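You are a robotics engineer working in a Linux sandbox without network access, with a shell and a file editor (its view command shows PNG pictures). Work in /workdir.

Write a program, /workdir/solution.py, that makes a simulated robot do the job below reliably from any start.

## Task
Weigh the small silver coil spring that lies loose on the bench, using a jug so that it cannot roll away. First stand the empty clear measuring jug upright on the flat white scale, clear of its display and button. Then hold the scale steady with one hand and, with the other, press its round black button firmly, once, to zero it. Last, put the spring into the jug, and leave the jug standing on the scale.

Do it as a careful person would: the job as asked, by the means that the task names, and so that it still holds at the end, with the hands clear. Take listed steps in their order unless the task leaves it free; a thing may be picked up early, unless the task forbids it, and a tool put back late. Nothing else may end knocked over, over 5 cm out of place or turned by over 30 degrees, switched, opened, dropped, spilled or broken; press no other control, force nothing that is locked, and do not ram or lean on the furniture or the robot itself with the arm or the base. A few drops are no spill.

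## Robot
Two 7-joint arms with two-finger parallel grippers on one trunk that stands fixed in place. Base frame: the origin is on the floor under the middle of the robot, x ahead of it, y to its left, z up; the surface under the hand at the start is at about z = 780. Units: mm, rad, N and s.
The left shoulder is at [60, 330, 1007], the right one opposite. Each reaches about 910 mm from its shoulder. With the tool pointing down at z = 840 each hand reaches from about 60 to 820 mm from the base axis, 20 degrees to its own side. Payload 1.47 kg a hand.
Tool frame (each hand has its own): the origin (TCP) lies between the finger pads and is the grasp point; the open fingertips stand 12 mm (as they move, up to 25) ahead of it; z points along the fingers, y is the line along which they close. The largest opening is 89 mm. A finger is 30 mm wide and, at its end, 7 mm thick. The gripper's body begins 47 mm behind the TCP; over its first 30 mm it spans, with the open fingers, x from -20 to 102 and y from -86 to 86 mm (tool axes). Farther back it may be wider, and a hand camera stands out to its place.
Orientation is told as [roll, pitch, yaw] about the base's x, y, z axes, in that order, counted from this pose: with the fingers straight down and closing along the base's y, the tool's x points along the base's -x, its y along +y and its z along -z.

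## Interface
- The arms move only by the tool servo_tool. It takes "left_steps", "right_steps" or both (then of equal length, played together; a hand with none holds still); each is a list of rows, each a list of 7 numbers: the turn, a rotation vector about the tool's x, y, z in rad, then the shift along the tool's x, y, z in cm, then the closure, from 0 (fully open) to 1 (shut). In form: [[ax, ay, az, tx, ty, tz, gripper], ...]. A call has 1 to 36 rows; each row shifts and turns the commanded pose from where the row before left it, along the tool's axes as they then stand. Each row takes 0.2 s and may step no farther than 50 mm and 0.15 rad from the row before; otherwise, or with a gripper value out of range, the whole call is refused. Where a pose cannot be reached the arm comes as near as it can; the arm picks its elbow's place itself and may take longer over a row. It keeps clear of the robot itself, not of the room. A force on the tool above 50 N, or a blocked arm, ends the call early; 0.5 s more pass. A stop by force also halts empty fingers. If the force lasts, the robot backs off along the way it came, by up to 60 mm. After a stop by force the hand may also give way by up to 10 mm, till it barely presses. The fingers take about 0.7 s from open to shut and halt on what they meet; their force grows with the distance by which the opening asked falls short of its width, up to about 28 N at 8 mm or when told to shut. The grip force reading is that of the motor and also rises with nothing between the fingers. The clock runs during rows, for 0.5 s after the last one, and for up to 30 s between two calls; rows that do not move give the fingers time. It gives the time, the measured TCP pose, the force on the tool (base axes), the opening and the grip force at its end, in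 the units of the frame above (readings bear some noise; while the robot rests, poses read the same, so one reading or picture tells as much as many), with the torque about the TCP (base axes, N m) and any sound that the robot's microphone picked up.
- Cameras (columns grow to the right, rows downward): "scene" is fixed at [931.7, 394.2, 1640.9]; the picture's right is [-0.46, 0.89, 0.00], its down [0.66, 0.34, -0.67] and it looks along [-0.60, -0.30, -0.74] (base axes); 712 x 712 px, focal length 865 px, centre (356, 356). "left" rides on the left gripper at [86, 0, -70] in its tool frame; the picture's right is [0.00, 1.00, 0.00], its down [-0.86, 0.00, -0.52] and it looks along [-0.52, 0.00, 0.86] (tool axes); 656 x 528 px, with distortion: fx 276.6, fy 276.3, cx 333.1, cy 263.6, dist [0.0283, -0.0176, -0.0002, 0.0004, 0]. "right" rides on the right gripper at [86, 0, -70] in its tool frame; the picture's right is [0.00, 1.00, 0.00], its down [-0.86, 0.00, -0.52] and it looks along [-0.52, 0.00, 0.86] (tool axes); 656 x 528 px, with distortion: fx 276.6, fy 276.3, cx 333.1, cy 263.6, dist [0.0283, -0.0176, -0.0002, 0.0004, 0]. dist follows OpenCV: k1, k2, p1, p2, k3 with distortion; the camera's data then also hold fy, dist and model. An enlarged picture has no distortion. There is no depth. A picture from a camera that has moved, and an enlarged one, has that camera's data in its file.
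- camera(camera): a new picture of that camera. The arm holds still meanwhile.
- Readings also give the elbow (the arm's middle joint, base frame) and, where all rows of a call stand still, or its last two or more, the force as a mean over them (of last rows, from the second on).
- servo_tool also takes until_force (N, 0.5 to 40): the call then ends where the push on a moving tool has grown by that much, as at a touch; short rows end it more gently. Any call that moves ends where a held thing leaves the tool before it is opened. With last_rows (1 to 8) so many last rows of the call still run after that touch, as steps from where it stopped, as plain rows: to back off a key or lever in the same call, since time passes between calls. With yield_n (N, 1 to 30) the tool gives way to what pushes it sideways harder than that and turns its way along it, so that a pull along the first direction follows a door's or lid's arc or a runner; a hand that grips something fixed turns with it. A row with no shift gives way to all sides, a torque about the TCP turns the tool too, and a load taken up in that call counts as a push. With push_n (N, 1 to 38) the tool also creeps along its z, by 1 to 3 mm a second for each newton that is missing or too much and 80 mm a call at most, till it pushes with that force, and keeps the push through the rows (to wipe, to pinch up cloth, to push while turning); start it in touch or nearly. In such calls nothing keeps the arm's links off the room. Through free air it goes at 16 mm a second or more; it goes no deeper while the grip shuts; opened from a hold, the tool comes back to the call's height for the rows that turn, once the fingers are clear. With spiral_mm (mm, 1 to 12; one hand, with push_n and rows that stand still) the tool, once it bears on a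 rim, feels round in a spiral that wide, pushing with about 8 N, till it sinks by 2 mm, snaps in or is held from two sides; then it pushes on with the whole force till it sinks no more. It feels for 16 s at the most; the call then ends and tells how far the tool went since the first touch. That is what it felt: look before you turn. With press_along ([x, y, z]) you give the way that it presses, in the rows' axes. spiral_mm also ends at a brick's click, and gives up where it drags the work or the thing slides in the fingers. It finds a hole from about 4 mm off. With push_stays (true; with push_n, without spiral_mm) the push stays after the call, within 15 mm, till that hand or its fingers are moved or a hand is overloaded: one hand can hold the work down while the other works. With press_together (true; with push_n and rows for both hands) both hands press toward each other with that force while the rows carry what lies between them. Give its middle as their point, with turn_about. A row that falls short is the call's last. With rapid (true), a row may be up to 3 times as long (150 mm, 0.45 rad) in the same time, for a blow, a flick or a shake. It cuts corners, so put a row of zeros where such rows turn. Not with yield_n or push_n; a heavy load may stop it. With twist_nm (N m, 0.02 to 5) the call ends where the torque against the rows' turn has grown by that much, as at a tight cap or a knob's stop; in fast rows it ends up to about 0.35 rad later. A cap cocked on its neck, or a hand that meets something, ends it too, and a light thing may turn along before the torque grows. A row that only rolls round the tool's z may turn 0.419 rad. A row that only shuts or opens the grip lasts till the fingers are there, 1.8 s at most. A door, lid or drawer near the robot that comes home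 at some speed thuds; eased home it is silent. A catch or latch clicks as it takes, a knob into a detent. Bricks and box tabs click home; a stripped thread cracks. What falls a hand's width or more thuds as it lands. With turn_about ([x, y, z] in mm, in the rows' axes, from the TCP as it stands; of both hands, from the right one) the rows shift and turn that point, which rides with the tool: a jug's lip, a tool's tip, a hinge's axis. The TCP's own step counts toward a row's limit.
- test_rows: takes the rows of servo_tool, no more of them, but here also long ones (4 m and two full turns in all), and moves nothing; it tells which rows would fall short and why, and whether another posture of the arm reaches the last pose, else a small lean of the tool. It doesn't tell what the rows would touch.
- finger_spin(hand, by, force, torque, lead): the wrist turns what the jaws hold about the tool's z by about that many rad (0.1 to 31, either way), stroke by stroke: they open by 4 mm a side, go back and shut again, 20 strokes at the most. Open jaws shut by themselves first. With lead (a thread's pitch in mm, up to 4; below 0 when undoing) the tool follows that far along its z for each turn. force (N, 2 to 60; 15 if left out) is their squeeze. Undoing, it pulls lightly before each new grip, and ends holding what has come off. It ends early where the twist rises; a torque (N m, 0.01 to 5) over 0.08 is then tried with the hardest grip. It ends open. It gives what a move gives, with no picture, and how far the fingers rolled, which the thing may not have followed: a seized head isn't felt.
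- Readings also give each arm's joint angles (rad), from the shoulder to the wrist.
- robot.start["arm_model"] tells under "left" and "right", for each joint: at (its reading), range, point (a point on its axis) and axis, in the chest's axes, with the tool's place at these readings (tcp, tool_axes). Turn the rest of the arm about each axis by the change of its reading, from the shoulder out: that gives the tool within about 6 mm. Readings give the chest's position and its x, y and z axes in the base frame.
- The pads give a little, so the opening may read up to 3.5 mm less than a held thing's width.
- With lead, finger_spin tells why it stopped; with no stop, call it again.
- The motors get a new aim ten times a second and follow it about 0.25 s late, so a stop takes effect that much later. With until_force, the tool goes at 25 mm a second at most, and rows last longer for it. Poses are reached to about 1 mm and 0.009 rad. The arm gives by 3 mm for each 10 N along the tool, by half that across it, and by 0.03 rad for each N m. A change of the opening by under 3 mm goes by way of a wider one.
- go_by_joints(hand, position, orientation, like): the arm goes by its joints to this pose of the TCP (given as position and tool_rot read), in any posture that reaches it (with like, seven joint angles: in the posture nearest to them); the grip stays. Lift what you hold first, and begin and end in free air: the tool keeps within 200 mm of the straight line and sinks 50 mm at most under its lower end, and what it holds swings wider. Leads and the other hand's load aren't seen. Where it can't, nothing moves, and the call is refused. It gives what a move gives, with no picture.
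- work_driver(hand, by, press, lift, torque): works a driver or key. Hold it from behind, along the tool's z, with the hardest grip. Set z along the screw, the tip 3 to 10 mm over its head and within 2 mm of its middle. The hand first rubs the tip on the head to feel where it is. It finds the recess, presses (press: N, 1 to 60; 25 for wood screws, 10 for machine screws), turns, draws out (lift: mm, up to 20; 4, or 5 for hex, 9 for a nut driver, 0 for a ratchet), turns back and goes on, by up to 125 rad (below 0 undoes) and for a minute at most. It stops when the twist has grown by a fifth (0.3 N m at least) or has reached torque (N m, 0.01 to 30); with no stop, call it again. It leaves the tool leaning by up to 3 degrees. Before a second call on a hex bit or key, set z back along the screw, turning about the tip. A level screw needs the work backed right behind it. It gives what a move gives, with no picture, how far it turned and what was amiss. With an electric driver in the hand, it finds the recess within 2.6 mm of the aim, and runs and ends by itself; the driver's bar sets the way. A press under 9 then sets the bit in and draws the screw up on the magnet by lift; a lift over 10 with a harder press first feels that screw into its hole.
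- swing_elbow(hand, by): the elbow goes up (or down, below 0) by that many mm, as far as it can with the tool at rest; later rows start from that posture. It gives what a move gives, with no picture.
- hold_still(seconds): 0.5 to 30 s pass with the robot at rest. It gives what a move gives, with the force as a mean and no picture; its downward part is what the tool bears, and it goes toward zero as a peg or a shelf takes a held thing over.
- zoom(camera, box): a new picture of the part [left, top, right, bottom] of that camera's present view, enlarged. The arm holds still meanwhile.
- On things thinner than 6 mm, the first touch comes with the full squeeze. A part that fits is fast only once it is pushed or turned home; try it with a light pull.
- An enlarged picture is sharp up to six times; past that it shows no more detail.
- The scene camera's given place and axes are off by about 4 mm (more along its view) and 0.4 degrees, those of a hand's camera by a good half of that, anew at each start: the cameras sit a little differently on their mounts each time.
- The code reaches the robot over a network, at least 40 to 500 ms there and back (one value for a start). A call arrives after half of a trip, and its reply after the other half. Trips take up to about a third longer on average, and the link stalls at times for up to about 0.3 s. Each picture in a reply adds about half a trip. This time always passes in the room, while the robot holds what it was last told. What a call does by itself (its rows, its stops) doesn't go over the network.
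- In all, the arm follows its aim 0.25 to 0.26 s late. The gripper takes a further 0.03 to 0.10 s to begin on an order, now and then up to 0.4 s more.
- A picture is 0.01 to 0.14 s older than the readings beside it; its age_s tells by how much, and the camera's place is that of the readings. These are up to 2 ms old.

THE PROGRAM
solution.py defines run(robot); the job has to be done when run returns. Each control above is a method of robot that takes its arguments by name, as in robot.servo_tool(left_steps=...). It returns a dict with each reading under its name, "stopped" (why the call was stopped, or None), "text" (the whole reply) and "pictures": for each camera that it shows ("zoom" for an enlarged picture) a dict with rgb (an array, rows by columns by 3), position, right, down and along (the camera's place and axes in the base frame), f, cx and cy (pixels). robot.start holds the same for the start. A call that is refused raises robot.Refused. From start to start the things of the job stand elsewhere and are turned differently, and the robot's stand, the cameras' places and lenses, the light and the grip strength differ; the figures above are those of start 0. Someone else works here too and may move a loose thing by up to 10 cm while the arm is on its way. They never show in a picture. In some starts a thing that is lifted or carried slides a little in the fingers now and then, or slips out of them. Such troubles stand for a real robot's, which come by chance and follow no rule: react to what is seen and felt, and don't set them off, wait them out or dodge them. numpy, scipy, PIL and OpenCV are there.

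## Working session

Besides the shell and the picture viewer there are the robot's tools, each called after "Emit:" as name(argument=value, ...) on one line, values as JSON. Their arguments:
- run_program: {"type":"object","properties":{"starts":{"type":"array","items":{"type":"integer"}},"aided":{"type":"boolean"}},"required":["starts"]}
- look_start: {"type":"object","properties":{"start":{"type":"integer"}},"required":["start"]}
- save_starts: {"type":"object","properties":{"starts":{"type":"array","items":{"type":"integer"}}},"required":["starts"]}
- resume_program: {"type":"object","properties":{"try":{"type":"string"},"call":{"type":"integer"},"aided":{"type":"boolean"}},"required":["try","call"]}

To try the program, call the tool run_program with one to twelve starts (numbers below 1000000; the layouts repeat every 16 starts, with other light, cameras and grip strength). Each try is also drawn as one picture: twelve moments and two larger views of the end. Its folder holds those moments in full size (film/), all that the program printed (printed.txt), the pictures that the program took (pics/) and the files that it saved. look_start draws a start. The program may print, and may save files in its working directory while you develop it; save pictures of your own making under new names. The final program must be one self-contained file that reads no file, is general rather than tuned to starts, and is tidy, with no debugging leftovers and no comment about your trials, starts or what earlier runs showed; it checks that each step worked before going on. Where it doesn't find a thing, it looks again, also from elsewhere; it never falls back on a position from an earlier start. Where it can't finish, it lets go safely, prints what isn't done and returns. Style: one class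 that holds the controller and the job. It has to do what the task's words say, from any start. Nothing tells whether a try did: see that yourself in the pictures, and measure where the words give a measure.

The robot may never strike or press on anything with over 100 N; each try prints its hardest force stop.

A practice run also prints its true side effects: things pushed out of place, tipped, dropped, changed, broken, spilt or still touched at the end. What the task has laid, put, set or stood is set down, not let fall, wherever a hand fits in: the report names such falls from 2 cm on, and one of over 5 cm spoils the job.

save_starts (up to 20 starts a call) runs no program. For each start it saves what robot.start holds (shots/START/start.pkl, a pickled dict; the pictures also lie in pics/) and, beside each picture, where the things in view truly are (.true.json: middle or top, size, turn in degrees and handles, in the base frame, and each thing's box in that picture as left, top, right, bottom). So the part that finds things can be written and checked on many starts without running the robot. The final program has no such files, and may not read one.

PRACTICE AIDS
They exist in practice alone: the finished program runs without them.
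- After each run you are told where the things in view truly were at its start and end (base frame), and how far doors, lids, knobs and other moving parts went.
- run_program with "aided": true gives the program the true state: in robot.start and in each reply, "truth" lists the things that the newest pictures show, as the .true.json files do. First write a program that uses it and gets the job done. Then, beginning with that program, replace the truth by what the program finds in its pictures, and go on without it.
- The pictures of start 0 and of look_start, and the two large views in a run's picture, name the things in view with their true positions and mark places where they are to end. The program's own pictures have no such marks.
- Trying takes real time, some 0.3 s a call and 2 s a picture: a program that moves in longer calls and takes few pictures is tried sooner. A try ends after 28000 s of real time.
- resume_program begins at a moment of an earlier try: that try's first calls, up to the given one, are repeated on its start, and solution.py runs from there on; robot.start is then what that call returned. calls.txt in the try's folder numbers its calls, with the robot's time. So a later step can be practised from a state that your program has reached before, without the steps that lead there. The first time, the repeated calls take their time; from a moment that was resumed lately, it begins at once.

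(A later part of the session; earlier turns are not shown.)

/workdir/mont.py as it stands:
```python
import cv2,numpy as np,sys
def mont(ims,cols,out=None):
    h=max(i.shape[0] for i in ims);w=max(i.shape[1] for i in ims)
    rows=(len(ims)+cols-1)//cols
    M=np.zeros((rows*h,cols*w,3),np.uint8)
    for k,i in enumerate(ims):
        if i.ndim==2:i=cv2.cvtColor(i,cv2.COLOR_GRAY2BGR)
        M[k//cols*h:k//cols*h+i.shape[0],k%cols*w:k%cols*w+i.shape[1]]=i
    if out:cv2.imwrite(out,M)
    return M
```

View /workdir/pics/m_scene.png

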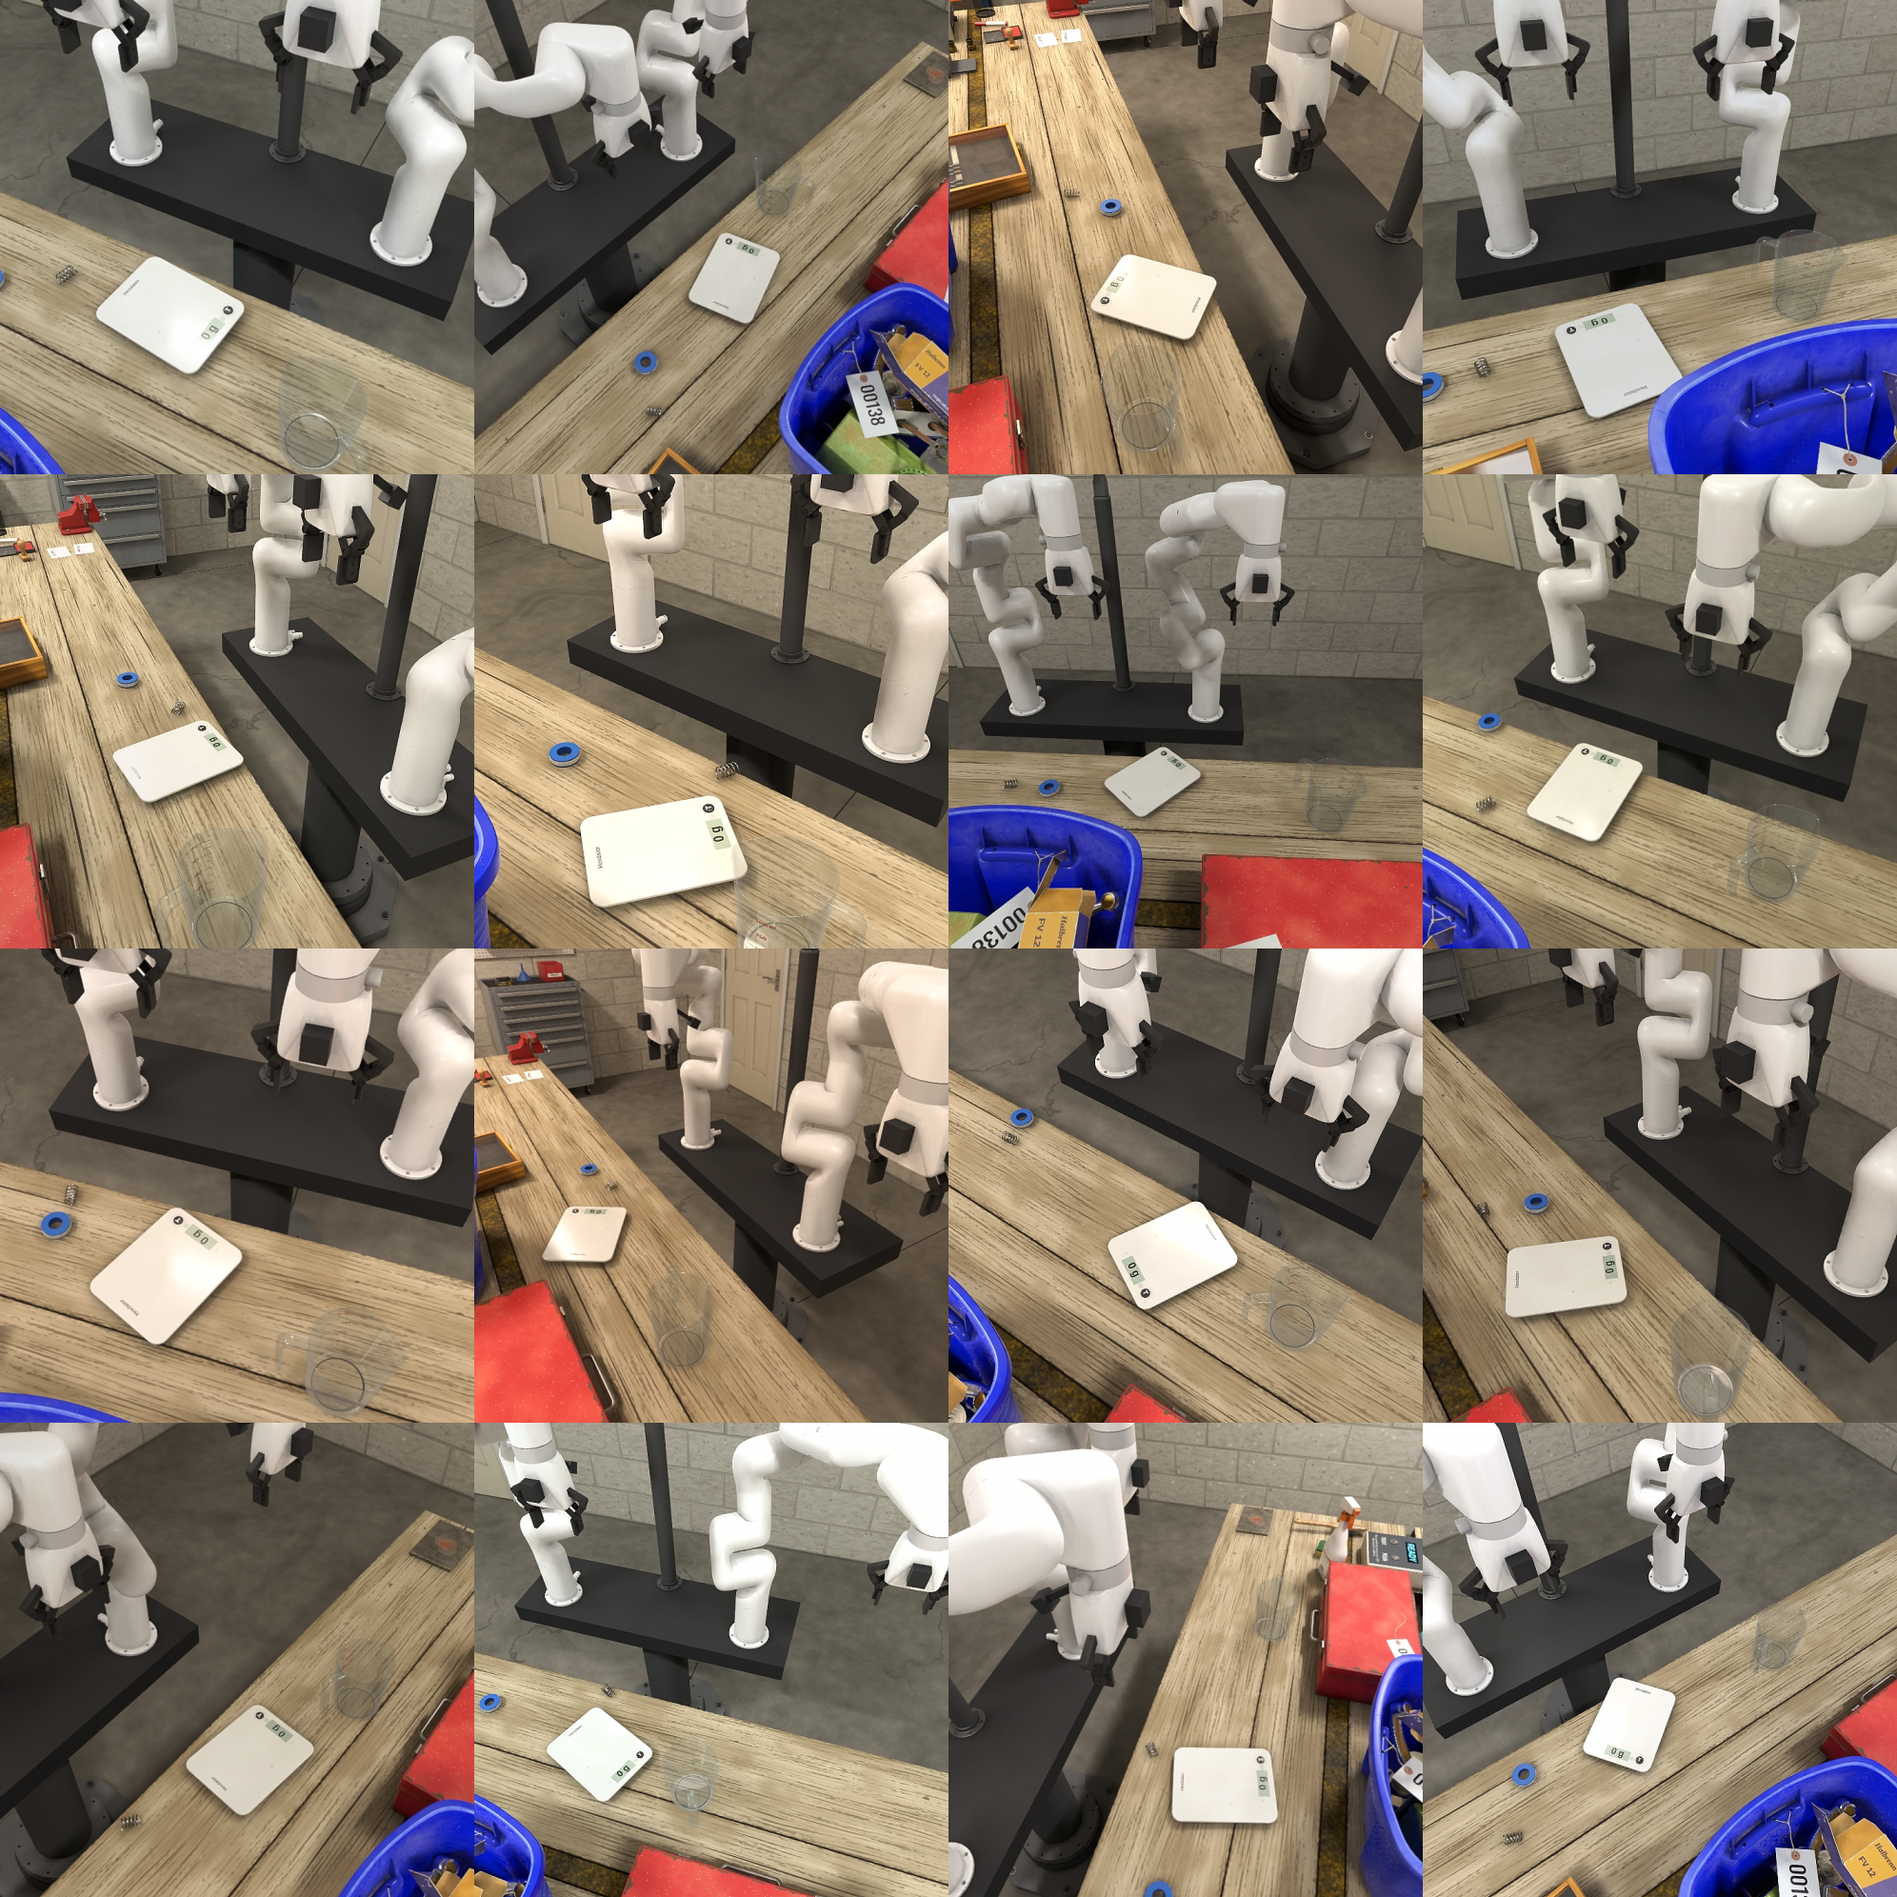

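View /workdir/pics/m_left.png

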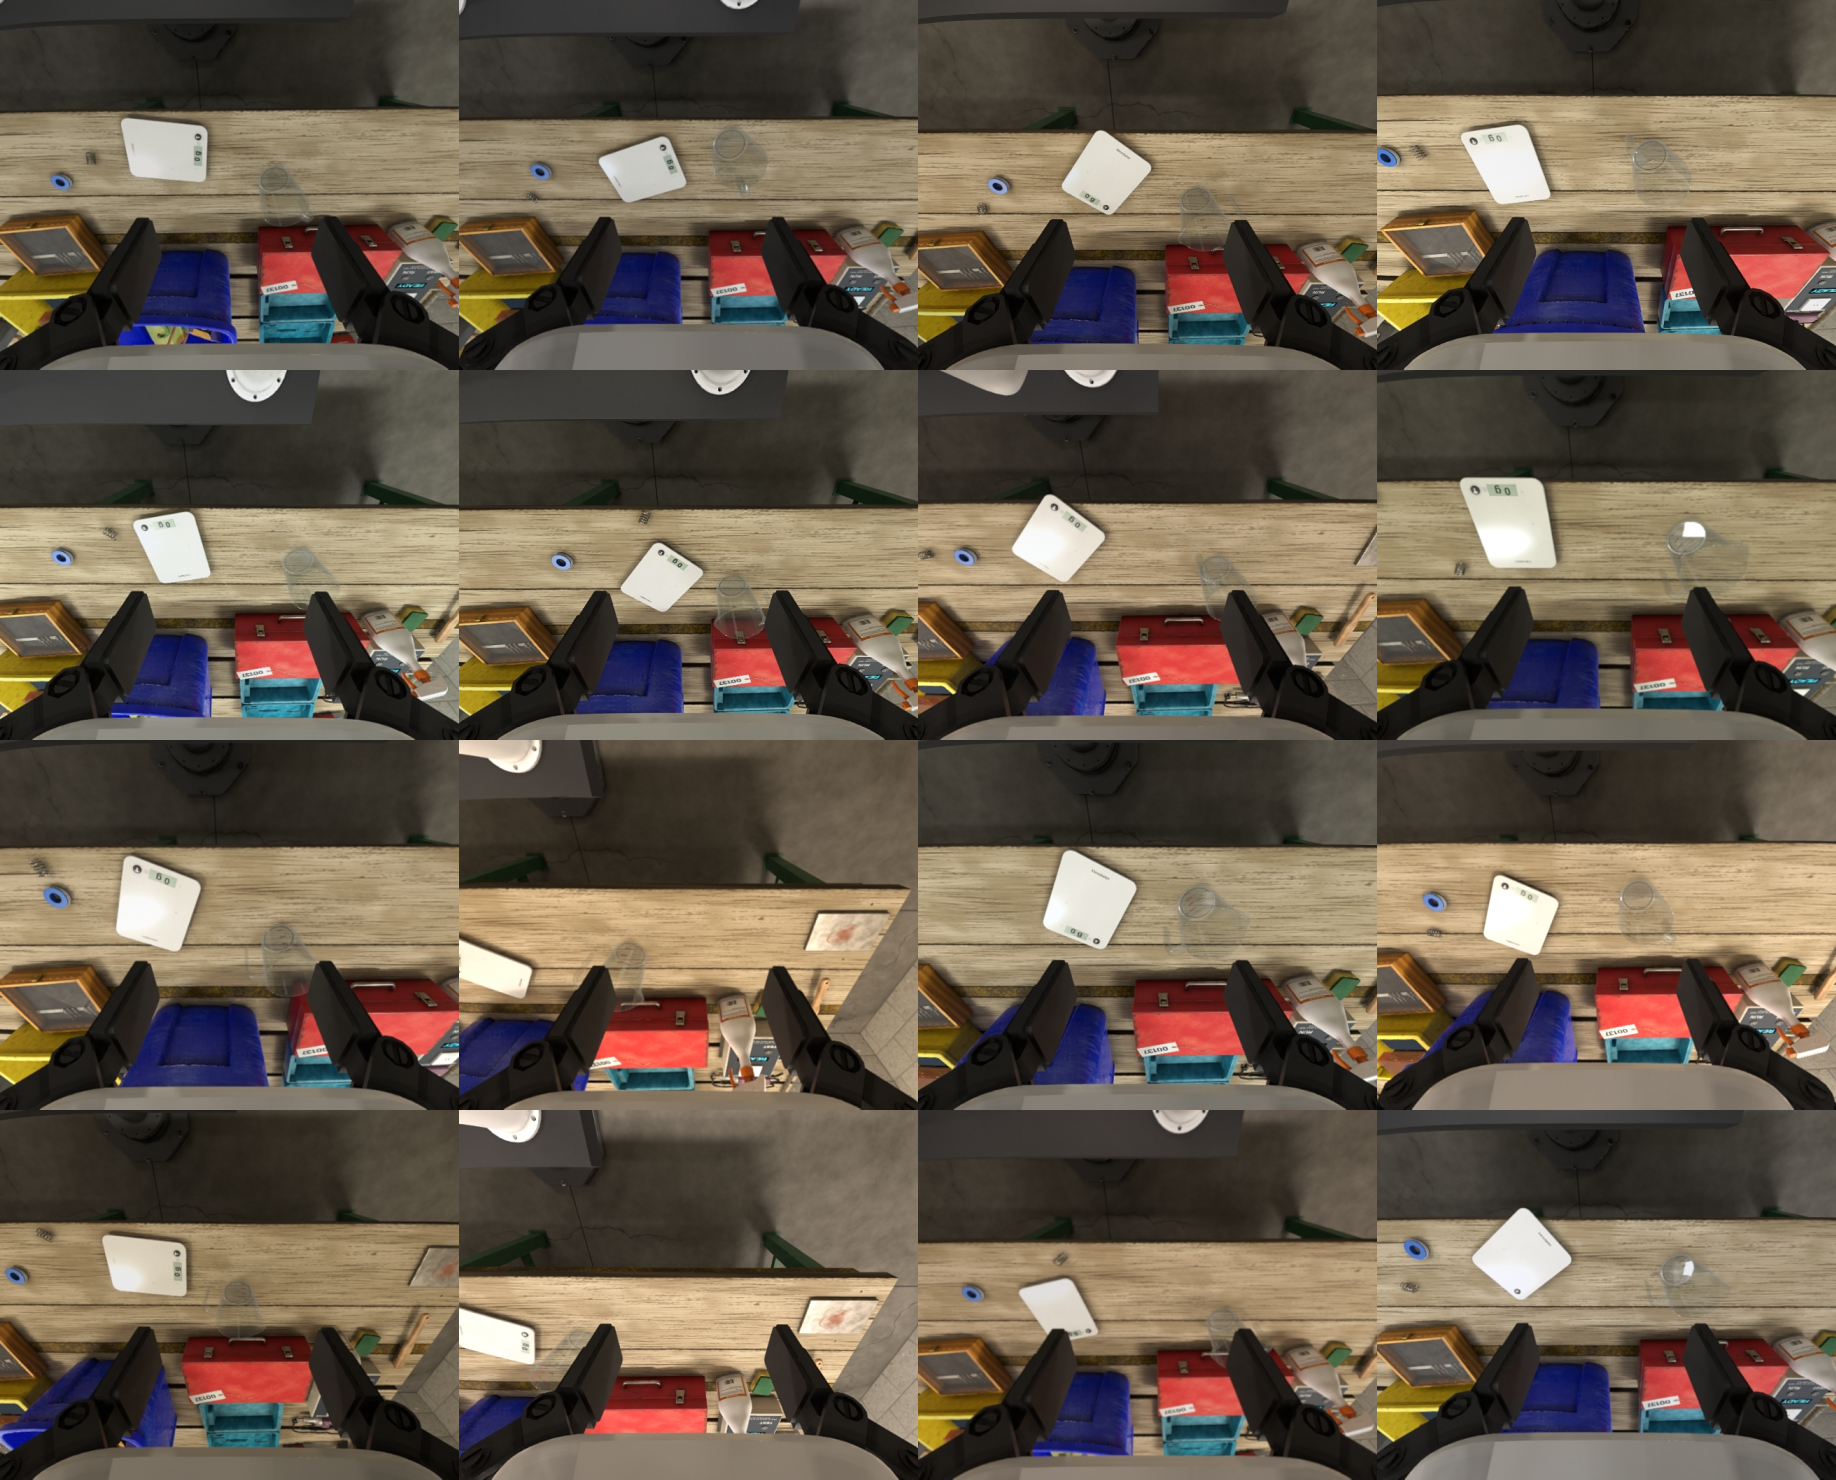

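```bash
cd /workdir; python3 -c "
import json,pickle
for s in range(20):
    T={}
    for c in ['scene','left','right']:
        for t in json.load(open(f'shots/{s}/pics/000_{c}.true.json'))['things']:
            T.setdefault(t['name'],[t,[]])[1].append(c[0])
    d=pickle.load(open(f'shots/{s}/start.pkl','rb'))
    print(s,d['left_position'],d['right_position'],d['pictures']['scene']['position'],d['pictures']['scene']['f'], d['chest position'])
    for n,(t,c) in T.items(): print('    ',n,''.join(c),t.get('centre',t.get('top')),t.get('size'),t.get('yaw'),t.get('tilt'),t.get('foot_top_z'),t.get('handles',''))
"
```

```text
0 [335.1, 202.6, 1236.4] [377.1, -103.8, 1228.6] [ 931.7  394.2 1640.9] 865.4 [0.0, -0.0, 1007.0]
     measuring jug slr [562.0, 341.0, 852.0] [173.0, 120.0, 145.0] 57.0 0 [780.0, 925.0] [[605.0, 409.0, 860.0]]
     parts scale pan slr [455.0, 0.0, 798.0] [146.0, 140.0] 174.0 None None 
     parts scale slr [457.0, 18.0, 789.0] [170.0, 220.0, 18.0] 174.0 0 [780.0, 798.0] 
     parts scale tare button slr [412.0, 109.0, 799.0] None None None None [[412.0, 109.0, 801.0]]
     coil spring slr [475.0, -201.0, 791.0] [36.0, 22.0, 22.0] -14.0 17 [776.0, 805.0] 
1 [316.4, 230.4, 1236.9] [317.9, -39.9, 1218.2] [ 923.3 -455.9 2071.2] 856.3 [-0.0, -0.0, 1007.1]
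     measuring jug slr [432.0, 341.0, 852.0] [173.0, 120.0, 145.0] 17.0 0 [780.0, 925.0] [[509.0, 365.0, 860.0]]
     parts scale pan slr [506.0, 68.0, 798.0] [146.0, 140.0] -161.0 None None 
     parts scale slr [500.0, 85.0, 789.0] [170.0, 220.0, 18.0] -161.0 0 [780.0, 798.0] 
     parts scale tare button slr [420.0, 149.0, 799.0] None None None None [[420.0, 149.0, 801.0]]
     coil spring slr [595.0, -290.0, 791.0] [36.0, 22.0, 22.0] -144.0 17 [776.0, 805.0] 
2 [343.2, 188.6, 1196.2] [377.4, -103.8, 1221.1] [ 664.6  750.6 1605.2] 777.2 [0.1, -0.0, 1007.0]
     measuring jug slr [600.0, 339.0, 852.0] [173.0, 120.0, 145.0] 106.0 0 [780.0, 925.0] [[578.0, 416.0, 860.0]]
     parts scale pan slr [505.0, 74.0, 798.0] [146.0, 140.0] 52.0 None None 
     parts scale slr [519.0, 63.0, 789.0] [170.0, 220.0, 18.0] 52.0 0 [780.0, 798.0] 
     parts scale tare button slr [621.0, 53.0, 799.0] None None None None [[621.0, 53.0, 801.0]]
     coil spring slr [635.0, -329.0, 791.0] [36.0, 22.0, 22.0] 164.0 17 [776.0, 805.0] 
3 [379.3, 97.8, 1197.5] [319.2, -226.6, 1204.0] [1135.1 -276.9 1496.4] 765.3 [0.2, 0.2, 1007.2]
     measuring jug slr [489.0, 197.0, 852.0] [173.0, 120.0, 145.0] -136.0 0 [780.0, 925.0] [[431.0, 141.0, 860.0]]
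     parts scale pan slr [548.0, -171.0, 798.0] [146.0, 140.0] -82.0 None None 
     parts scale slr [530.0, -173.0, 789.0] [170.0, 220.0, 18.0] -82.0 0 [780.0, 798.0] 
     parts scale tare button slr [453.0, -240.0, 799.0] None None None None [[453.0, -240.0, 801.0]]
     coil spring slr [487.0, -402.0, 791.0] [36.0, 22.0, 22.0] -165.0 17 [776.0, 805.0] 
4 [272.9, 281.0, 1219.0] [320.4, 3.6, 1218.2] [ 667.4  903.9 1476.3] 798.0 [0.1, 0.1, 1007.0]
     measuring jug slr [532.0, 490.0, 852.0] [173.0, 120.0, 145.0] 17.0 0 [780.0, 925.0] [[609.0, 514.0, 860.0]]
     parts scale pan slr [492.0, 116.0, 798.0] [146.0, 140.0] -80.0 None None 
     parts scale slr [474.0, 113.0, 789.0] [170.0, 220.0, 18.0] -80.0 0 [780.0, 798.0] 
     parts scale tare button slr [399.0, 44.0, 799.0] None None None None [[399.0, 44.0, 801.0]]
     coil spring slr [420.0, -59.0, 791.0] [36.0, 22.0, 22.0] -129.0 17 [776.0, 805.0] 
5 [280.3, 273.4, 1186.4] [391.4, -13.4, 1187.2] [1043.   620.9 1492. ] 961.6 [-0.0, -0.0, 1007.0]
     measuring jug slr [601.0, 414.0, 852.0] [173.0, 120.0, 145.0] 90.0 0 [780.0, 925.0] [[600.0, 495.0, 860.0]]
     parts scale pan slr [581.0, 168.0, 798.0] [146.0, 140.0] -128.0 None None 
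     parts scale slr [567.0, 179.0, 789.0] [170.0, 220.0, 18.0] -128.0 0 [780.0, 798.0] 
     parts scale tare button slr [465.0, 189.0, 799.0] None None None None [[465.0, 189.0, 801.0]]
     coil spring slr [368.0, 154.0, 791.0] [36.0, 22.0, 22.0] -26.0 17 [776.0, 805.0] 
     thread tape spool slr [500.0, -97.0, 787.0] [52.0, 49.0, 15.0] -90.0 0 [780.0, 795.0] 
6 [294.2, 445.6, 1192.1] [319.9, 17.0, 1210.5] [1205.6  341.9 1557.5] 583.1 [-0.1, -0.1, 1007.0]
     measuring jug slr [538.0, 629.0, 852.0] [173.0, 120.0, 145.0] -136.0 0 [780.0, 925.0] [[480.0, 572.0, 860.0]]
     parts scale pan slr [467.0, 185.0, 798.0] [146.0, 140.0] -133.0 None None 
     parts scale slr [454.0, 197.0, 789.0] [170.0, 220.0, 18.0] -133.0 0 [780.0, 798.0] 
     parts scale tare button slr [354.0, 215.0, 799.0] None None None None [[354.0, 215.0, 801.0]]
     coil spring slr [493.0, -188.0, 791.0] [36.0, 22.0, 22.0] -78.0 17 [776.0, 805.0] 
7 [351.8, 171.6, 1140.9] [313.2, -67.6, 1240.8] [ 990.2  361.4 1638.2] 749.1 [0.1, -0.1, 1006.8]
     measuring jug slr [492.0, 349.0, 852.0] [173.0, 120.0, 145.0] -36.0 0 [780.0, 925.0] [[556.0, 302.0, 860.0]]
     parts scale pan slr [468.0, -50.0, 798.0] [146.0, 140.0] -90.0 None None 
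     parts scale slr [450.0, -50.0, 789.0] [170.0, 220.0, 18.0] -90.0 0 [780.0, 798.0] 
     parts scale tare button slr [364.0, -105.0, 799.0] None None None None [[364.0, -105.0, 801.0]]
     coil spring slr [570.0, -223.0, 791.0] [36.0, 22.0, 22.0] -29.0 17 [776.0, 805.0] 
8 [362.0, 149.8, 1153.9] [374.1, -115.8, 1240.5] [ 915.7  225.1 1657. ] 863.7 [0.0, 0.1, 1007.0]
     measuring jug slr [592.0, 261.0, 852.0] [173.0, 120.0, 145.0] -83.0 0 [780.0, 925.0] [[601.0, 182.0, 860.0]]
     parts scale pan slr [509.0, -47.0, 798.0] [146.0, 140.0] -112.0 None None 
     parts scale slr [492.0, -40.0, 789.0] [170.0, 220.0, 18.0] -112.0 0 [780.0, 798.0] 
     parts scale tare button slr [392.0, -58.0, 799.0] None None None None [[392.0, -58.0, 801.0]]
     coil spring slr [392.0, -275.0, 791.0] [36.0, 22.0, 22.0] 19.0 17 [776.0, 805.0] 
9 [270.5, 671.2, 1158.1] [317.3, -44.6, 1171.8] [ 799.2 1000.7 1520.5] 672.0 [-0.1, 0.1, 1007.1]
     measuring jug slr [551.0, 475.0, 852.0] [173.0, 120.0, 145.0] -107.0 0 [780.0, 925.0] [[527.0, 398.0, 860.0]]
     parts scale pan slr [616.0, 74.0, 798.0] [146.0, 140.0] -33.0 None None 
     parts scale slr [606.0, 59.0, 789.0] [170.0, 220.0, 18.0] -33.0 0 [780.0, 798.0] 
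     parts scale tare button slr [606.0, -43.0, 799.0] None None None None [[606.0, -43.0, 801.0]]
     coil spring slr [471.0, -129.0, 791.0] [36.0, 22.0, 22.0] -159.0 17 [776.0, 805.0] 
10 [361.8, 288.5, 1154.4] [391.2, -16.7, 1162.0] [ 879.2  433.9 1750.3] 793.1 [-0.1, 0.0, 1006.9]
     measuring jug slr [490.0, 393.0, 852.0] [173.0, 120.0, 145.0] -55.0 0 [780.0, 925.0] [[536.0, 327.0, 860.0]]
     parts scale pan slr [468.0, 144.0, 798.0] [146.0, 140.0] 61.0 None None 
     parts scale slr [484.0, 136.0, 789.0] [170.0, 220.0, 18.0] 61.0 0 [780.0, 798.0] 
     parts scale tare button slr [586.0, 143.0, 799.0] None None None None [[586.0, 143.0, 801.0]]
     coil spring slr [442.0, -350.0, 791.0] [36.0, 22.0, 22.0] 92.0 17 [776.0, 805.0] 
11 [365.2, 284.5, 1205.6] [376.4, -107.9, 1231.9] [ 826.   692.6 1609.4] 839.3 [-0.0, 0.2, 1006.8]
     measuring jug slr [495.0, 372.0, 852.0] [173.0, 120.0, 145.0] 50.0 0 [780.0, 925.0] [[547.0, 434.0, 860.0]]
     parts scale pan slr [568.0, 16.0, 798.0] [146.0, 140.0] -117.0 None None 
     parts scale slr [552.0, 24.0, 789.0] [170.0, 220.0, 18.0] -117.0 0 [780.0, 798.0] 
     parts scale tare button slr [450.0, 13.0, 799.0] None None None None [[450.0, 13.0, 801.0]]
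     coil spring slr [602.0, -246.0, 791.0] [36.0, 22.0, 22.0] -102.0 17 [776.0, 805.0] 
12 [379.7, 458.4, 1244.6] [318.6, 30.7, 1222.7] [ 943.1 -374.6 1919.3] 978.1 [0.0, 0.1, 1007.0]
     measuring jug slr [607.0, 457.0, 852.0] [173.0, 120.0, 145.0] -110.0 0 [780.0, 925.0] [[579.0, 382.0, 860.0]]
     parts scale pan slr [519.0, 192.0, 798.0] [146.0, 140.0] 174.0 None None 
     parts scale slr [521.0, 210.0, 789.0] [170.0, 220.0, 18.0] 174.0 0 [780.0, 798.0] 
     parts scale tare button slr [476.0, 301.0, 799.0] None None None None [[476.0, 301.0, 801.0]]
     coil spring slr [429.0, -43.0, 791.0] [36.0, 22.0, 22.0] -125.0 17 [776.0, 805.0] 
13 [264.5, 674.6, 1154.3] [314.2, -62.3, 1228.7] [1013.3  502.8 1766.5] 661.8 [0.0, 0.0, 1006.9]
     measuring jug slr [639.0, 336.0, 852.0] [173.0, 120.0, 145.0] 23.0 0 [780.0, 925.0] [[713.0, 367.0, 860.0]]
     parts scale pan slr [591.0, 65.0, 798.0] [146.0, 140.0] 157.0 None None 
     parts scale slr [598.0, 82.0, 789.0] [170.0, 220.0, 18.0] 157.0 0 [780.0, 798.0] 
     parts scale tare button slr [580.0, 182.0, 799.0] None None None None [[580.0, 182.0, 801.0]]
     coil spring slr [422.0, 20.0, 791.0] [36.0, 22.0, 22.0] 60.0 17 [776.0, 805.0] 
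14 [284.1, 269.3, 1220.7] [388.7, -46.2, 1201.5] [ 599.7 -415.6 1663.3] 627.3 [0.1, 0.1, 1007.1]
     measuring jug slr [607.0, 515.0, 852.0] [173.0, 120.0, 145.0] 93.0 0 [780.0, 925.0] [[602.0, 596.0, 860.0]]
     parts scale pan slr [553.0, -18.0, 798.0] [146.0, 140.0] 104.0 None None 
     parts scale slr [570.0, -14.0, 789.0] [170.0, 220.0, 18.0] 104.0 0 [780.0, 798.0] 
     parts scale tare button slr [640.0, 60.0, 799.0] None None None None [[640.0, 60.0, 801.0]]
     coil spring slr [392.0, 25.0, 791.0] [36.0, 22.0, 22.0] 129.0 17 [776.0, 805.0] 
15 [343.2, 188.4, 1213.4] [357.1, -160.9, 1241.4] [ 894.4 -253.8 1799.9] 674.0 [-0.0, 0.1, 1006.9]
     measuring jug slr [488.0, 362.0, 852.0] [173.0, 120.0, 145.0] -75.0 0 [780.0, 925.0] [[509.0, 284.0, 860.0]]
     parts scale pan slr [437.0, -34.0, 798.0] [146.0, 140.0] 37.0 None None 
     parts scale slr [448.0, -48.0, 789.0] [170.0, 220.0, 18.0] 37.0 0 [780.0, 798.0] 
     parts scale tare button slr [544.0, -83.0, 799.0] None None None None [[544.0, -83.0, 801.0]]
     coil spring slr [537.0, -398.0, 791.0] [36.0, 22.0, 22.0] 68.0 17 [776.0, 805.0] 
16 [306.5, 243.8, 1197.6] [374.7, -113.5, 1171.9] [1124.2  296.8 1458.9] 770.1 [-0.1, 0.0, 1007.1]
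     measuring jug slr [562.0, 341.0, 852.0] [173.0, 120.0, 145.0] 57.0 0 [780.0, 925.0] [[605.0, 409.0, 860.0]]
     parts scale pan slr [455.0, 0.0, 798.0] [146.0, 140.0] 174.0 None None 
     parts scale slr [457.0, 18.0, 789.0] [170.0, 220.0, 18.0] 174.0 0 [780.0, 798.0] 
     parts scale tare button slr [412.0, 109.0, 799.0] None None None None [[412.0, 109.0, 801.0]]
     coil spring slr [475.0, -201.0, 791.0] [36.0, 22.0, 22.0] -14.0 17 [776.0, 805.0] 
17 [313.0, 235.4, 1189.6] [458.1, -65.9, 1170.1] [1020.4  304.1 1666.7] 714.6 [0.1, -0.0, 1007.1]
     measuring jug slr [432.0, 341.0, 852.0] [173.0, 120.0, 145.0] 17.0 0 [780.0, 925.0] [[509.0, 365.0, 860.0]]
     parts scale pan slr [506.0, 68.0, 798.0] [146.0, 140.0] -161.0 None None 
     parts scale slr [500.0, 85.0, 789.0] [170.0, 220.0, 18.0] -161.0 0 [780.0, 798.0] 
     parts scale tare button slr [420.0, 149.0, 799.0] None None None None [[420.0, 149.0, 801.0]]
     coil spring slr [595.0, -290.0, 791.0] [36.0, 22.0, 22.0] -144.0 17 [776.0, 805.0] 
     thread tape spool slr [500.0, -225.0, 787.0] [52.0, 49.0, 15.0] -90.0 0 [780.0, 795.0] 
18 [327.2, 215.2, 1201.6] [368.3, -132.5, 1152.0] [1006.8 -260.  1724.2] 701.2 [0.1, 0.0, 1006.9]
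     measuring jug slr [600.0, 339.0, 852.0] [173.0, 120.0, 145.0] 106.0 0 [780.0, 925.0] [[578.0, 416.0, 860.0]]
     parts scale pan slr [505.0, 74.0, 798.0] [146.0, 140.0] 52.0 None None 
     parts scale slr [519.0, 63.0, 789.0] [170.0, 220.0, 18.0] 52.0 0 [780.0, 798.0] 
     parts scale tare button slr [621.0, 53.0, 799.0] None None None None [[621.0, 53.0, 801.0]]
     coil spring slr [635.0, -329.0, 791.0] [36.0, 22.0, 22.0] 164.0 17 [776.0, 805.0] 
     thread tape spool slr [550.0, -245.0, 787.0] [52.0, 49.0, 15.0] -90.0 0 [780.0, 795.0] 
19 [381.3, 90.1, 1217.6] [337.0, -199.8, 1200.3] [1031.9   33.3 1653.2] 739.1 [-0.1, 0.0, 1007.0]
     measuring jug slr [489.0, 197.0, 852.0] [173.0, 120.0, 145.0] -136.0 0 [780.0, 925.0] [[431.0, 141.0, 860.0]]
     parts scale pan slr [548.0, -171.0, 798.0] [146.0, 140.0] -82.0 None None 
     parts scale slr [530.0, -173.0, 789.0] [170.0, 220.0, 18.0] -82.0 0 [780.0, 798.0] 
     parts scale tare button slr [453.0, -240.0, 799.0] None None None None [[453.0, -240.0, 801.0]]
     coil spring slr [487.0, -402.0, 791.0] [36.0, 22.0, 22.0] -165.0 17 [776.0, 805.0] 
```

```bash
cd /workdir; cat > base.py <<'E'
import numpy as np, cv2, pickle
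from scipy.spatial.transform import Rotation as Rot
R0=np.diag([-1.,1,-1])
def rot(yaw=0,pitch=0,roll=0):
    # yaw about base z, then pitch about tool y, roll about tool x (deg)
    return Rot.from_euler('z',yaw,degrees=True).as_matrix()@R0@Rot.from_euler('YX',[pitch,roll],degrees=True).as_matrix()
class B:
    def __init__(s,robot):
        s.r=robot; s.last=robot.start; s.grip={'left':0.,'right':0.}; s.n=0
        s.truth={t['name']:t for t in robot.start.get('truth',[])}
    def up(s,r):
        if 'left_position' in r: s.last=r
        for t in r.get('truth',[]) or []: s.truth[t['name']]=t
        return r
    def pose(s,h):
        return np.array(s.last[h+'_position'],float),Rot.from_euler('xyz',s.last[h+'_tool_rot']).as_matrix()@R0
    def rows(s,h,p,R,g,step=45,turn=.14):
        p0,Ra=s.pose(h); p=np.array(p,float)
        if R is None:R=Ra
        rv=Rot.from_matrix(Ra.T@R).as_rotvec()
        n=int(max(1,np.ceil(np.linalg.norm(p-p0)/step),np.ceil(np.linalg.norm(rv)/turn)))
        out=[]
        for i in range(n):
            Ri=Ra@Rot.from_rotvec(rv*i/n).as_matrix()
            out.append([*(rv/n),*(Ri.T@(p-p0)/n/10),g])
        return [[float(v) for v in r] for r in out]
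    def move(s,h,p,R=None,g=None,step=45,**kw):
        if g is not None:s.grip[h]=g
        rows=s.rows(h,p,R,s.grip[h],step)
        for i in range(0,len(rows),36):
            r=s.up(s.r.servo_tool(**{h+'_steps':rows[i:i+36]},**kw))
        q,Q=s.pose(h)
        print('move',h,np.round(p,1),'err',np.round(q-p,1),'' if R is None else np.round(Rot.from_matrix(Q.T@R).as_rotvec(),3),'stop',r['stopped'],'F',r[h+'_contact_force'],'open',r[h+'_opening'],'j',r[h+'_joint angles'],'pics',list(r.get('pictures',{})))
        return r
    def setgrip(s,h,g):
        s.grip[h]=g
        r=s.up(s.r.servo_tool(**{h+'_steps':[[0,0,0,0,0,0,g]]}))
        print('grip',h,g,r[h+'_opening'],r[h+'_grip_force'],r[h+'_contact_force'])
        return r
    def cam(s,c):
        return s.up(s.r.camera(camera=c))['pictures'][c]
    def zoom(s,c,box):
        return s.up(s.r.zoom(camera=c,box=[int(b) for b in box]))['pictures']['zoom']
def proj(pic,P):
    P=np.asarray(P,float)-pic['position']
    x,y,z=P@pic['right'],P@pic['down'],P@pic['along']
    x,y=x/z,y/z
    d=pic.get('dist')
    if d is not None:
        r2=x*x+y*y;k=1+d[0]*r2+d[1]*r2*r2+d[4]*r2**3
        x,y=x*k+2*d[2]*x*y+d[3]*(r2+2*x*x),y*k+d[2]*(r2+2*y*y)+2*d[3]*x*y
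    return np.stack([pic['cx']+pic['f']*x,pic['cy']+pic.get('fy',pic['f'])*y],-1)
E
cat base.py > solution.py; cat >> solution.py <<'E'
def run(robot):
    b=B(robot)
    print(b.truth)
    J=np.array(b.truth['measuring jug']['centre'])
    r=b.move('left',[335,250,1236],rot(90))
    print(r['text']); print(r.keys())
    r=b.move('left',[520,300,1150],rot(90,-31))
    pic=b.cam('left')
    u=proj(pic,J); print(u)
    z=b.zoom('left',[u[0]-110,u[1]-110,u[0]+110,u[1]+110]); print({k:(v if k!='rgb' else v.shape) for k,v in z.items()})
    r=b.move('left',[554,375,1030],rot(90,-31))
    pic=b.cam('left')
    u=proj(pic,J); print(u)
    z=b.zoom('left',[u[0]-180,u[1]-180,u[0]+180,u[1]+180])
    pic=b.cam('scene')
    u=proj(pic,J); print(u)
    z=b.zoom('scene',[380,500,592,712])
    b.move('left',[554,375,1150],rot(90,0))
    b.move('left',[520,100,1000],rot(26,0),g=0.75)
    b.cam('scene')
    b.move('left',[520,100,1000],rot(116,0),g=0.75)
    b.cam('scene')
    b.cam('right')
    print(robot.test_rows(left_steps=[[0,0,3,0,0,0,0]]))
E
```

```text
(no output)
```

Emit:
run_program(starts=[0], aided=true)

```text
start 0: the program crashed; ended at 6 s after 4 calls; force stops 0; side effects: none; picture: runs/002_start0/film.png
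truly, at the start (base frame, mm): measuring jug middle [562.0, 341.0, 852.0], turned 57.0 degrees; parts scale pan top [455.0, 0.0, 798.0], turned 174.0 degrees; parts scale middle [457.0, 18.0, 789.0], turned 174.0 degrees; parts scale tare button middle [412.0, 109.0, 799.0], slid to -0.0 (shut 0.0, open 2.0); coil spring middle [475.0, -201.0, 791.0], turned -14.0 degrees
truly, at the end (base frame, mm): measuring jug middle [562.0, 341.0, 852.0], turned 57.0 degrees; parts scale pan top [455.0, 0.0, 798.0], turned 174.0 degrees; parts scale middle [457.0, 18.0, 789.0], turned 174.0 degrees; parts scale tare button middle [412.0, 109.0, 799.0], slid to -0.0 (shut 0.0, open 2.0); coil spring middle [475.0, -201.0, 791.0], turned -14.0 degrees; inner red case latch middle [742.0, 375.0, 864.0], turned to 0.0 degrees (shut 0.0, open 110.0)
truly, parts that move: parts scale tare button slides from 0 (shut) to 2 (open) mm: -0 at the start, -0 to -0 on the way, -0 at the end; inner red case latch turns from 0 (shut) to 110 (open) degrees: 0 at the start, 0 to 0 on the way, 0 at the end
5.0, -201.0, 791.0], 'size': [36.0, 22.0, 22.0], 'yaw': -14.0, 'tilt': 17, 'foot_top_z': [776.0, 805.0]}}
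move left [ 335  250 1236] err [-0.1  0.7  0. ] [ 0.     0.    -0.002] stop None F [0.3, 0.6, -0.2] open 88.6 j [0.457, -0.471, -0.105, 1.688, -0.051, 1.923, -1.227] pics []
time: 3.1
left_position: [334.9, 250.7, 1236.0]
left_tool_rot: [0.0, 0.0, 1.569]
left_contact_force: [0.3, 0.6, -0.2]
left_moment: [-0.01, -0.02, 0.0]
left_opening: 88.6
left_grip_force: 0.1
left_joint angles: [0.457, -0.471, -0.105, 1.688, -0.051, 1.923, -1.227]
left_elbow: [-12.8, 374.1, 1292.9]
right_position: [377.1, -103.8, 1228.6]
right_tool_rot: [-0.002, 0.0, 0.0]
right_contact_force: [0.2, 0.3, 0.6]
right_moment: [-0.02, 0.01, 0.02]
right_opening: 88.8
right_grip_force: 0.0
right_joint angles: [0.703, -0.154, -0.07, 1.438, -0.012, 1.857, -2.51]
right_elbow: [67.6, -327.4, 1304.3]
left joints allow a turn about the tool's z of: [3.142, -5.585]
chest position: [0.0, -0.0, 1007.0]
chest axes: [[1.0, 0.0, 0.0], [0.0, 1.0, 0.0], [0.0, 0.0, 1.0]]
dict_keys(['stopped', 'text', 'time', 'left_position', 'left_tool_rot', 'left_contact_force', 'left_moment', 'left_opening', 'left_grip_force', 'left_joint angles', 'left_elbow', 'right_position', 'right_tool_rot', 'right_contact_force', 'right_moment', 'right_opening', 'right_grip_force', 'right_joint angles', 'right_elbow', "left joints allow a turn about the tool's z of", 'chest position', 'chest axes', 'truth', 'pictures'])
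move left [ 520  300 1150] err [ 1.1 -0.8  0.6] [0.005 0.002 0.002] stop None F [-0.1, -0.2, -0.2] open 88.6 j [0.415, 0.065, -0.075, 1.506, -0.511, 1.747, -1.276] pics []
[292.74389596  55.37061992]
Traceback (most recent call last):
  File "solution.py", line 62, in run
    z=b.zoom('left',[u[0]-110,u[1]-110,u[0]+110,u[1]+110]); print({k:(v if k!='rgb' else v.shape) for k,v in z.items()})
  File "solution.py", line 43, in zoom
    return s.up(s.r.zoom(camera=c,box=[int(b) for b in box]))['pictures']['zoom']
                ~~~~~~~~^^^^^^^^^^^^^^^^^^^^^^^^^^^^^^^^^^^^
Refused: -54 is not a number from 0 to 528
```

```bash
cd /workdir; sed -i 's/rot(90,-31)/rot(90,31)/; s/\[554,375,1030\]/[554,367,1000]/' solution.py; sed -i 's/box=\[int(b) for b in box\]/box=[int(np.clip(b,0,m)) for b,m in zip(box,[712]*4 if c=="scene" else [656,528,656,528])]/' solution.py base.py
```

```text
(no output)
```

Emit:
run_program(starts=[0], aided=true)

```text
start 0: the program ran to its end; ended at 20 s after 16 calls; force stops 0; side effects: none; picture: runs/003_start0/film.png
truly, at the start (base frame, mm): measuring jug middle [562.0, 341.0, 852.0], turned 57.0 degrees; parts scale pan top [455.0, 0.0, 798.0], turned 174.0 degrees; parts scale middle [457.0, 18.0, 789.0], turned 174.0 degrees; parts scale tare button middle [412.0, 109.0, 799.0], slid to -0.0 (shut 0.0, open 2.0); coil spring middle [475.0, -201.0, 791.0], turned -14.0 degrees
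truly, at the end (base frame, mm): measuring jug middle [562.0, 341.0, 852.0], turned 57.0 degrees; parts scale pan top [455.0, 0.0, 798.0], turned 174.0 degrees; parts scale middle [457.0, 18.0, 789.0], turned 174.0 degrees; parts scale tare button middle [412.0, 109.0, 799.0], slid to -0.0 (shut 0.0, open 2.0); coil spring middle [475.0, -201.0, 791.0], turned -14.0 degrees; carton end flap middle [893.0, 67.0, 1030.0], turned to -0.1 degrees (shut -70.0, open 40.0); inner red case latch middle [742.0, 375.0, 864.0], turned to 0.0 degrees (shut 0.0, open 110.0); carton top flap middle [931.0, 95.0, 1036.0], turned to 0.0 degrees (shut -60.0, open 65.0)
truly, parts that move: parts scale tare button slides from 0 (shut) to 2 (open) mm: -0 at the start, -0 to -0 on the way, -0 at the end; inner red case latch turns from 0 (shut) to 110 (open) degrees: 0 at the start, 0 to 0 on the way, 0 at the end; outer red case latch turns from 0 (shut) to 110 (open) degrees: 0 at the start, 0 to 0 on the way, 0 at the end; red case lid turns from 0 (shut) to 100 (open) degrees: -0 at the start, -0 to -0 on the way, -0 at the end; carton end flap turns from -70 (shut) to 40 (open) degrees: -0.1 at the start, -0.1 to -0.1 on the way, -0.1 at the end; carton top flap turns from -60 (shut) to 65 (open) degrees: 0 at the start, 0 to 0 on the way, 0 at the end
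602, 0.524, 1.653, -1.763] pics []
[306.52420067 315.43005043]
{'position': array([ 522.1,  262.5, 1254.9]), 'right': array([-1.    , -0.003 , -0.0032]), 'down': array([-0.003 ,  1.    ,  0.0065]), 'along': array([ 0.0032,  0.0065, -1.    ]), 'f': 666.2, 'cx': 392.5, 'cy': 140.9, 'age_s': 0.022, 'rgb': (527, 656, 3)}
move left [ 554  367 1000] err [-4.   3.7  0.8] [ 0.002 -0.002  0.   ] stop None F [-1.1, 0.5, 0.1] open 88.6 j [0.258, 0.197, -0.635, 1.787, 0.623, 1.452, -2.108] pics []
[321.23322737 270.06478468]
[483.08101551 634.55999927]
move left [ 554  375 1150] err [ 0.2 -1.1 -2.2] [-0.007 -0.004  0.002] stop None F [0.7, -0.3, -0.5] open 88.6 j [0.419, 0.12, -0.564, 1.398, 0.068, 1.635, -1.705] pics []
move left [ 520  100 1000] err [2.6 2.1 1.9] [ 0.004 -0.004  0.   ] stop None F [-0.1, -0.2, 0.2] open 21.6 j [0.778, 0.145, -0.344, 1.773, 0.051, 1.237, -2.267] pics []
move left [ 520  100 1000] err [-2.  -4.6 -1.8] [-0.002 -0.    -0.002] stop None F [0.0, 0.4, -0.5] open 21.6 j [0.833, 0.141, -0.384, 1.792, 0.056, 1.218, -0.686] pics []
{'stopped': None, 'text': 'every row is in reach', 'every row is in reach': '', 'truth': [{'name': 'measuring jug', 'centre': [562.0, 341.0, 852.0], 'size': [173.0, 120.0, 145.0], 'yaw': 57.0, 'tilt': 0, 'foot_top_z': [780.0, 925.0], 'handles': [[605.0, 409.0, 860.0]]}, {'name': 'parts scale pan', 'top': [455.0, 0.0, 798.0], 'size': [146.0, 140.0], 'yaw': 174.0}, {'name': 'parts scale', 'centre': [457.0, 18.0, 789.0], 'size': [170.0, 220.0, 18.0], 'yaw': 174.0, 'tilt': 0, 'foot_top_z': [780.0, 798.0]}, {'name': 'parts scale tare button', 'centre': [412.0, 109.0, 799.0], 'handles': [[412.0, 109.0, 801.0]], 'moves': 'slides', 'axis': [0.0, 0.0, -1.0], 'now': -0.0, 'shut_open': [0.0, 2.0]}, {'name': 'coil spring', 'centre': [475.0, -201.0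, 791.0], 'size': [36.0, 22.0, 22.0], 'yaw': -14.0, 'tilt': 17, 'foot_top_z': [776.0, 805.0]}, {'name': 'carton end flap', 'centre': [893.0, 67.0, 1030.0], 'moves': 'turns', 'axis': [0.32, 0.0, 0.95], 'pivot': [938.0, 53.0, 1006.0], 'now': -0.1, 'shut_open': [-70.0, 40.0]}, {'name': 'inner red case latch', 'centre': [742.0, 375.0, 864.0], 'handles': [[739.0, 375.0, 881.0]], 'moves': 'turns', 'axis': [0.02, -1.0, 0.0], 'pivot': [742.0, 375.0, 846.0], 'now': 0.0, 'shut_open': [0.0, 110.0]}, {'name': 'carton top flap', 'centre': [931.0, 95.0, 1036.0], 'moves': 'turns', 'axis': [-0.05, -0.96, -0.26], 'pivot': [947.0, 92.0, 1037.0], 'now': 0.0, 'shut_open': [-60.0, 65.0]}], 'pictures': {}}
```

```bash
cd /workdir; ls runs/003_start0 runs/003_start0/pics; cat runs/003_start0/calls.txt | cut -c1-150; python3 -c "
from mont import *
import glob
fs=sorted(glob.glob('runs/003_start0/pics/*.png'));print(fs)
mont([cv2.imread(f) for f in fs if '000_' not in f],3,'pics/a.png')"
```

```text
runs/003_start0:
calls.txt
film
film.png
pics
printed.txt
solution.py

runs/003_start0/pics:
000_left.json
000_left.png
000_right.json
000_right.png
000_scene.json
000_scene.png
004_left.json
004_left.png
005_zoom.json
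005_zoom.png
007_left.json
007_left.png
008_zoom.json
008_zoom.png
009_scene.json
009_scene.png
010_zoom.json
010_zoom.png
014_scene.json
014_scene.png
016_scene.json
016_scene.png
017_right.json
017_right.png
1 3.1 s servo_tool
2 5.1 s servo_tool
3 5.3 s camera
4 5.8 s zoom
5 7.5 s servo_tool
6 7.8 s camera
7 8.2 s zoom
8 8.6 s camera
9 9.1 s zoom
10 10.8 s servo_tool
11 13.9 s servo_tool
12 14.2 s camera
13 18.3 s servo_tool
14 18.5 s camera
15 19.0 s camera
16 19.5 s test_rows
['runs/003_start0/pics/000_left.png', 'runs/003_start0/pics/000_right.png', 'runs/003_start0/pics/000_scene.png', 'runs/003_start0/pics/004_left.png', 'runs/003_start0/pics/005_zoom.png', 'runs/003_start0/pics/007_left.png', 'runs/003_start0/pics/008_zoom.png', 'runs/003_start0/pics/009_scene.png', 'runs/003_start0/pics/010_zoom.png', 'runs/003_start0/pics/014_scene.png', 'runs/003_start0/pics/016_scene.png', 'runs/003_start0/pics/017_right.png']
```

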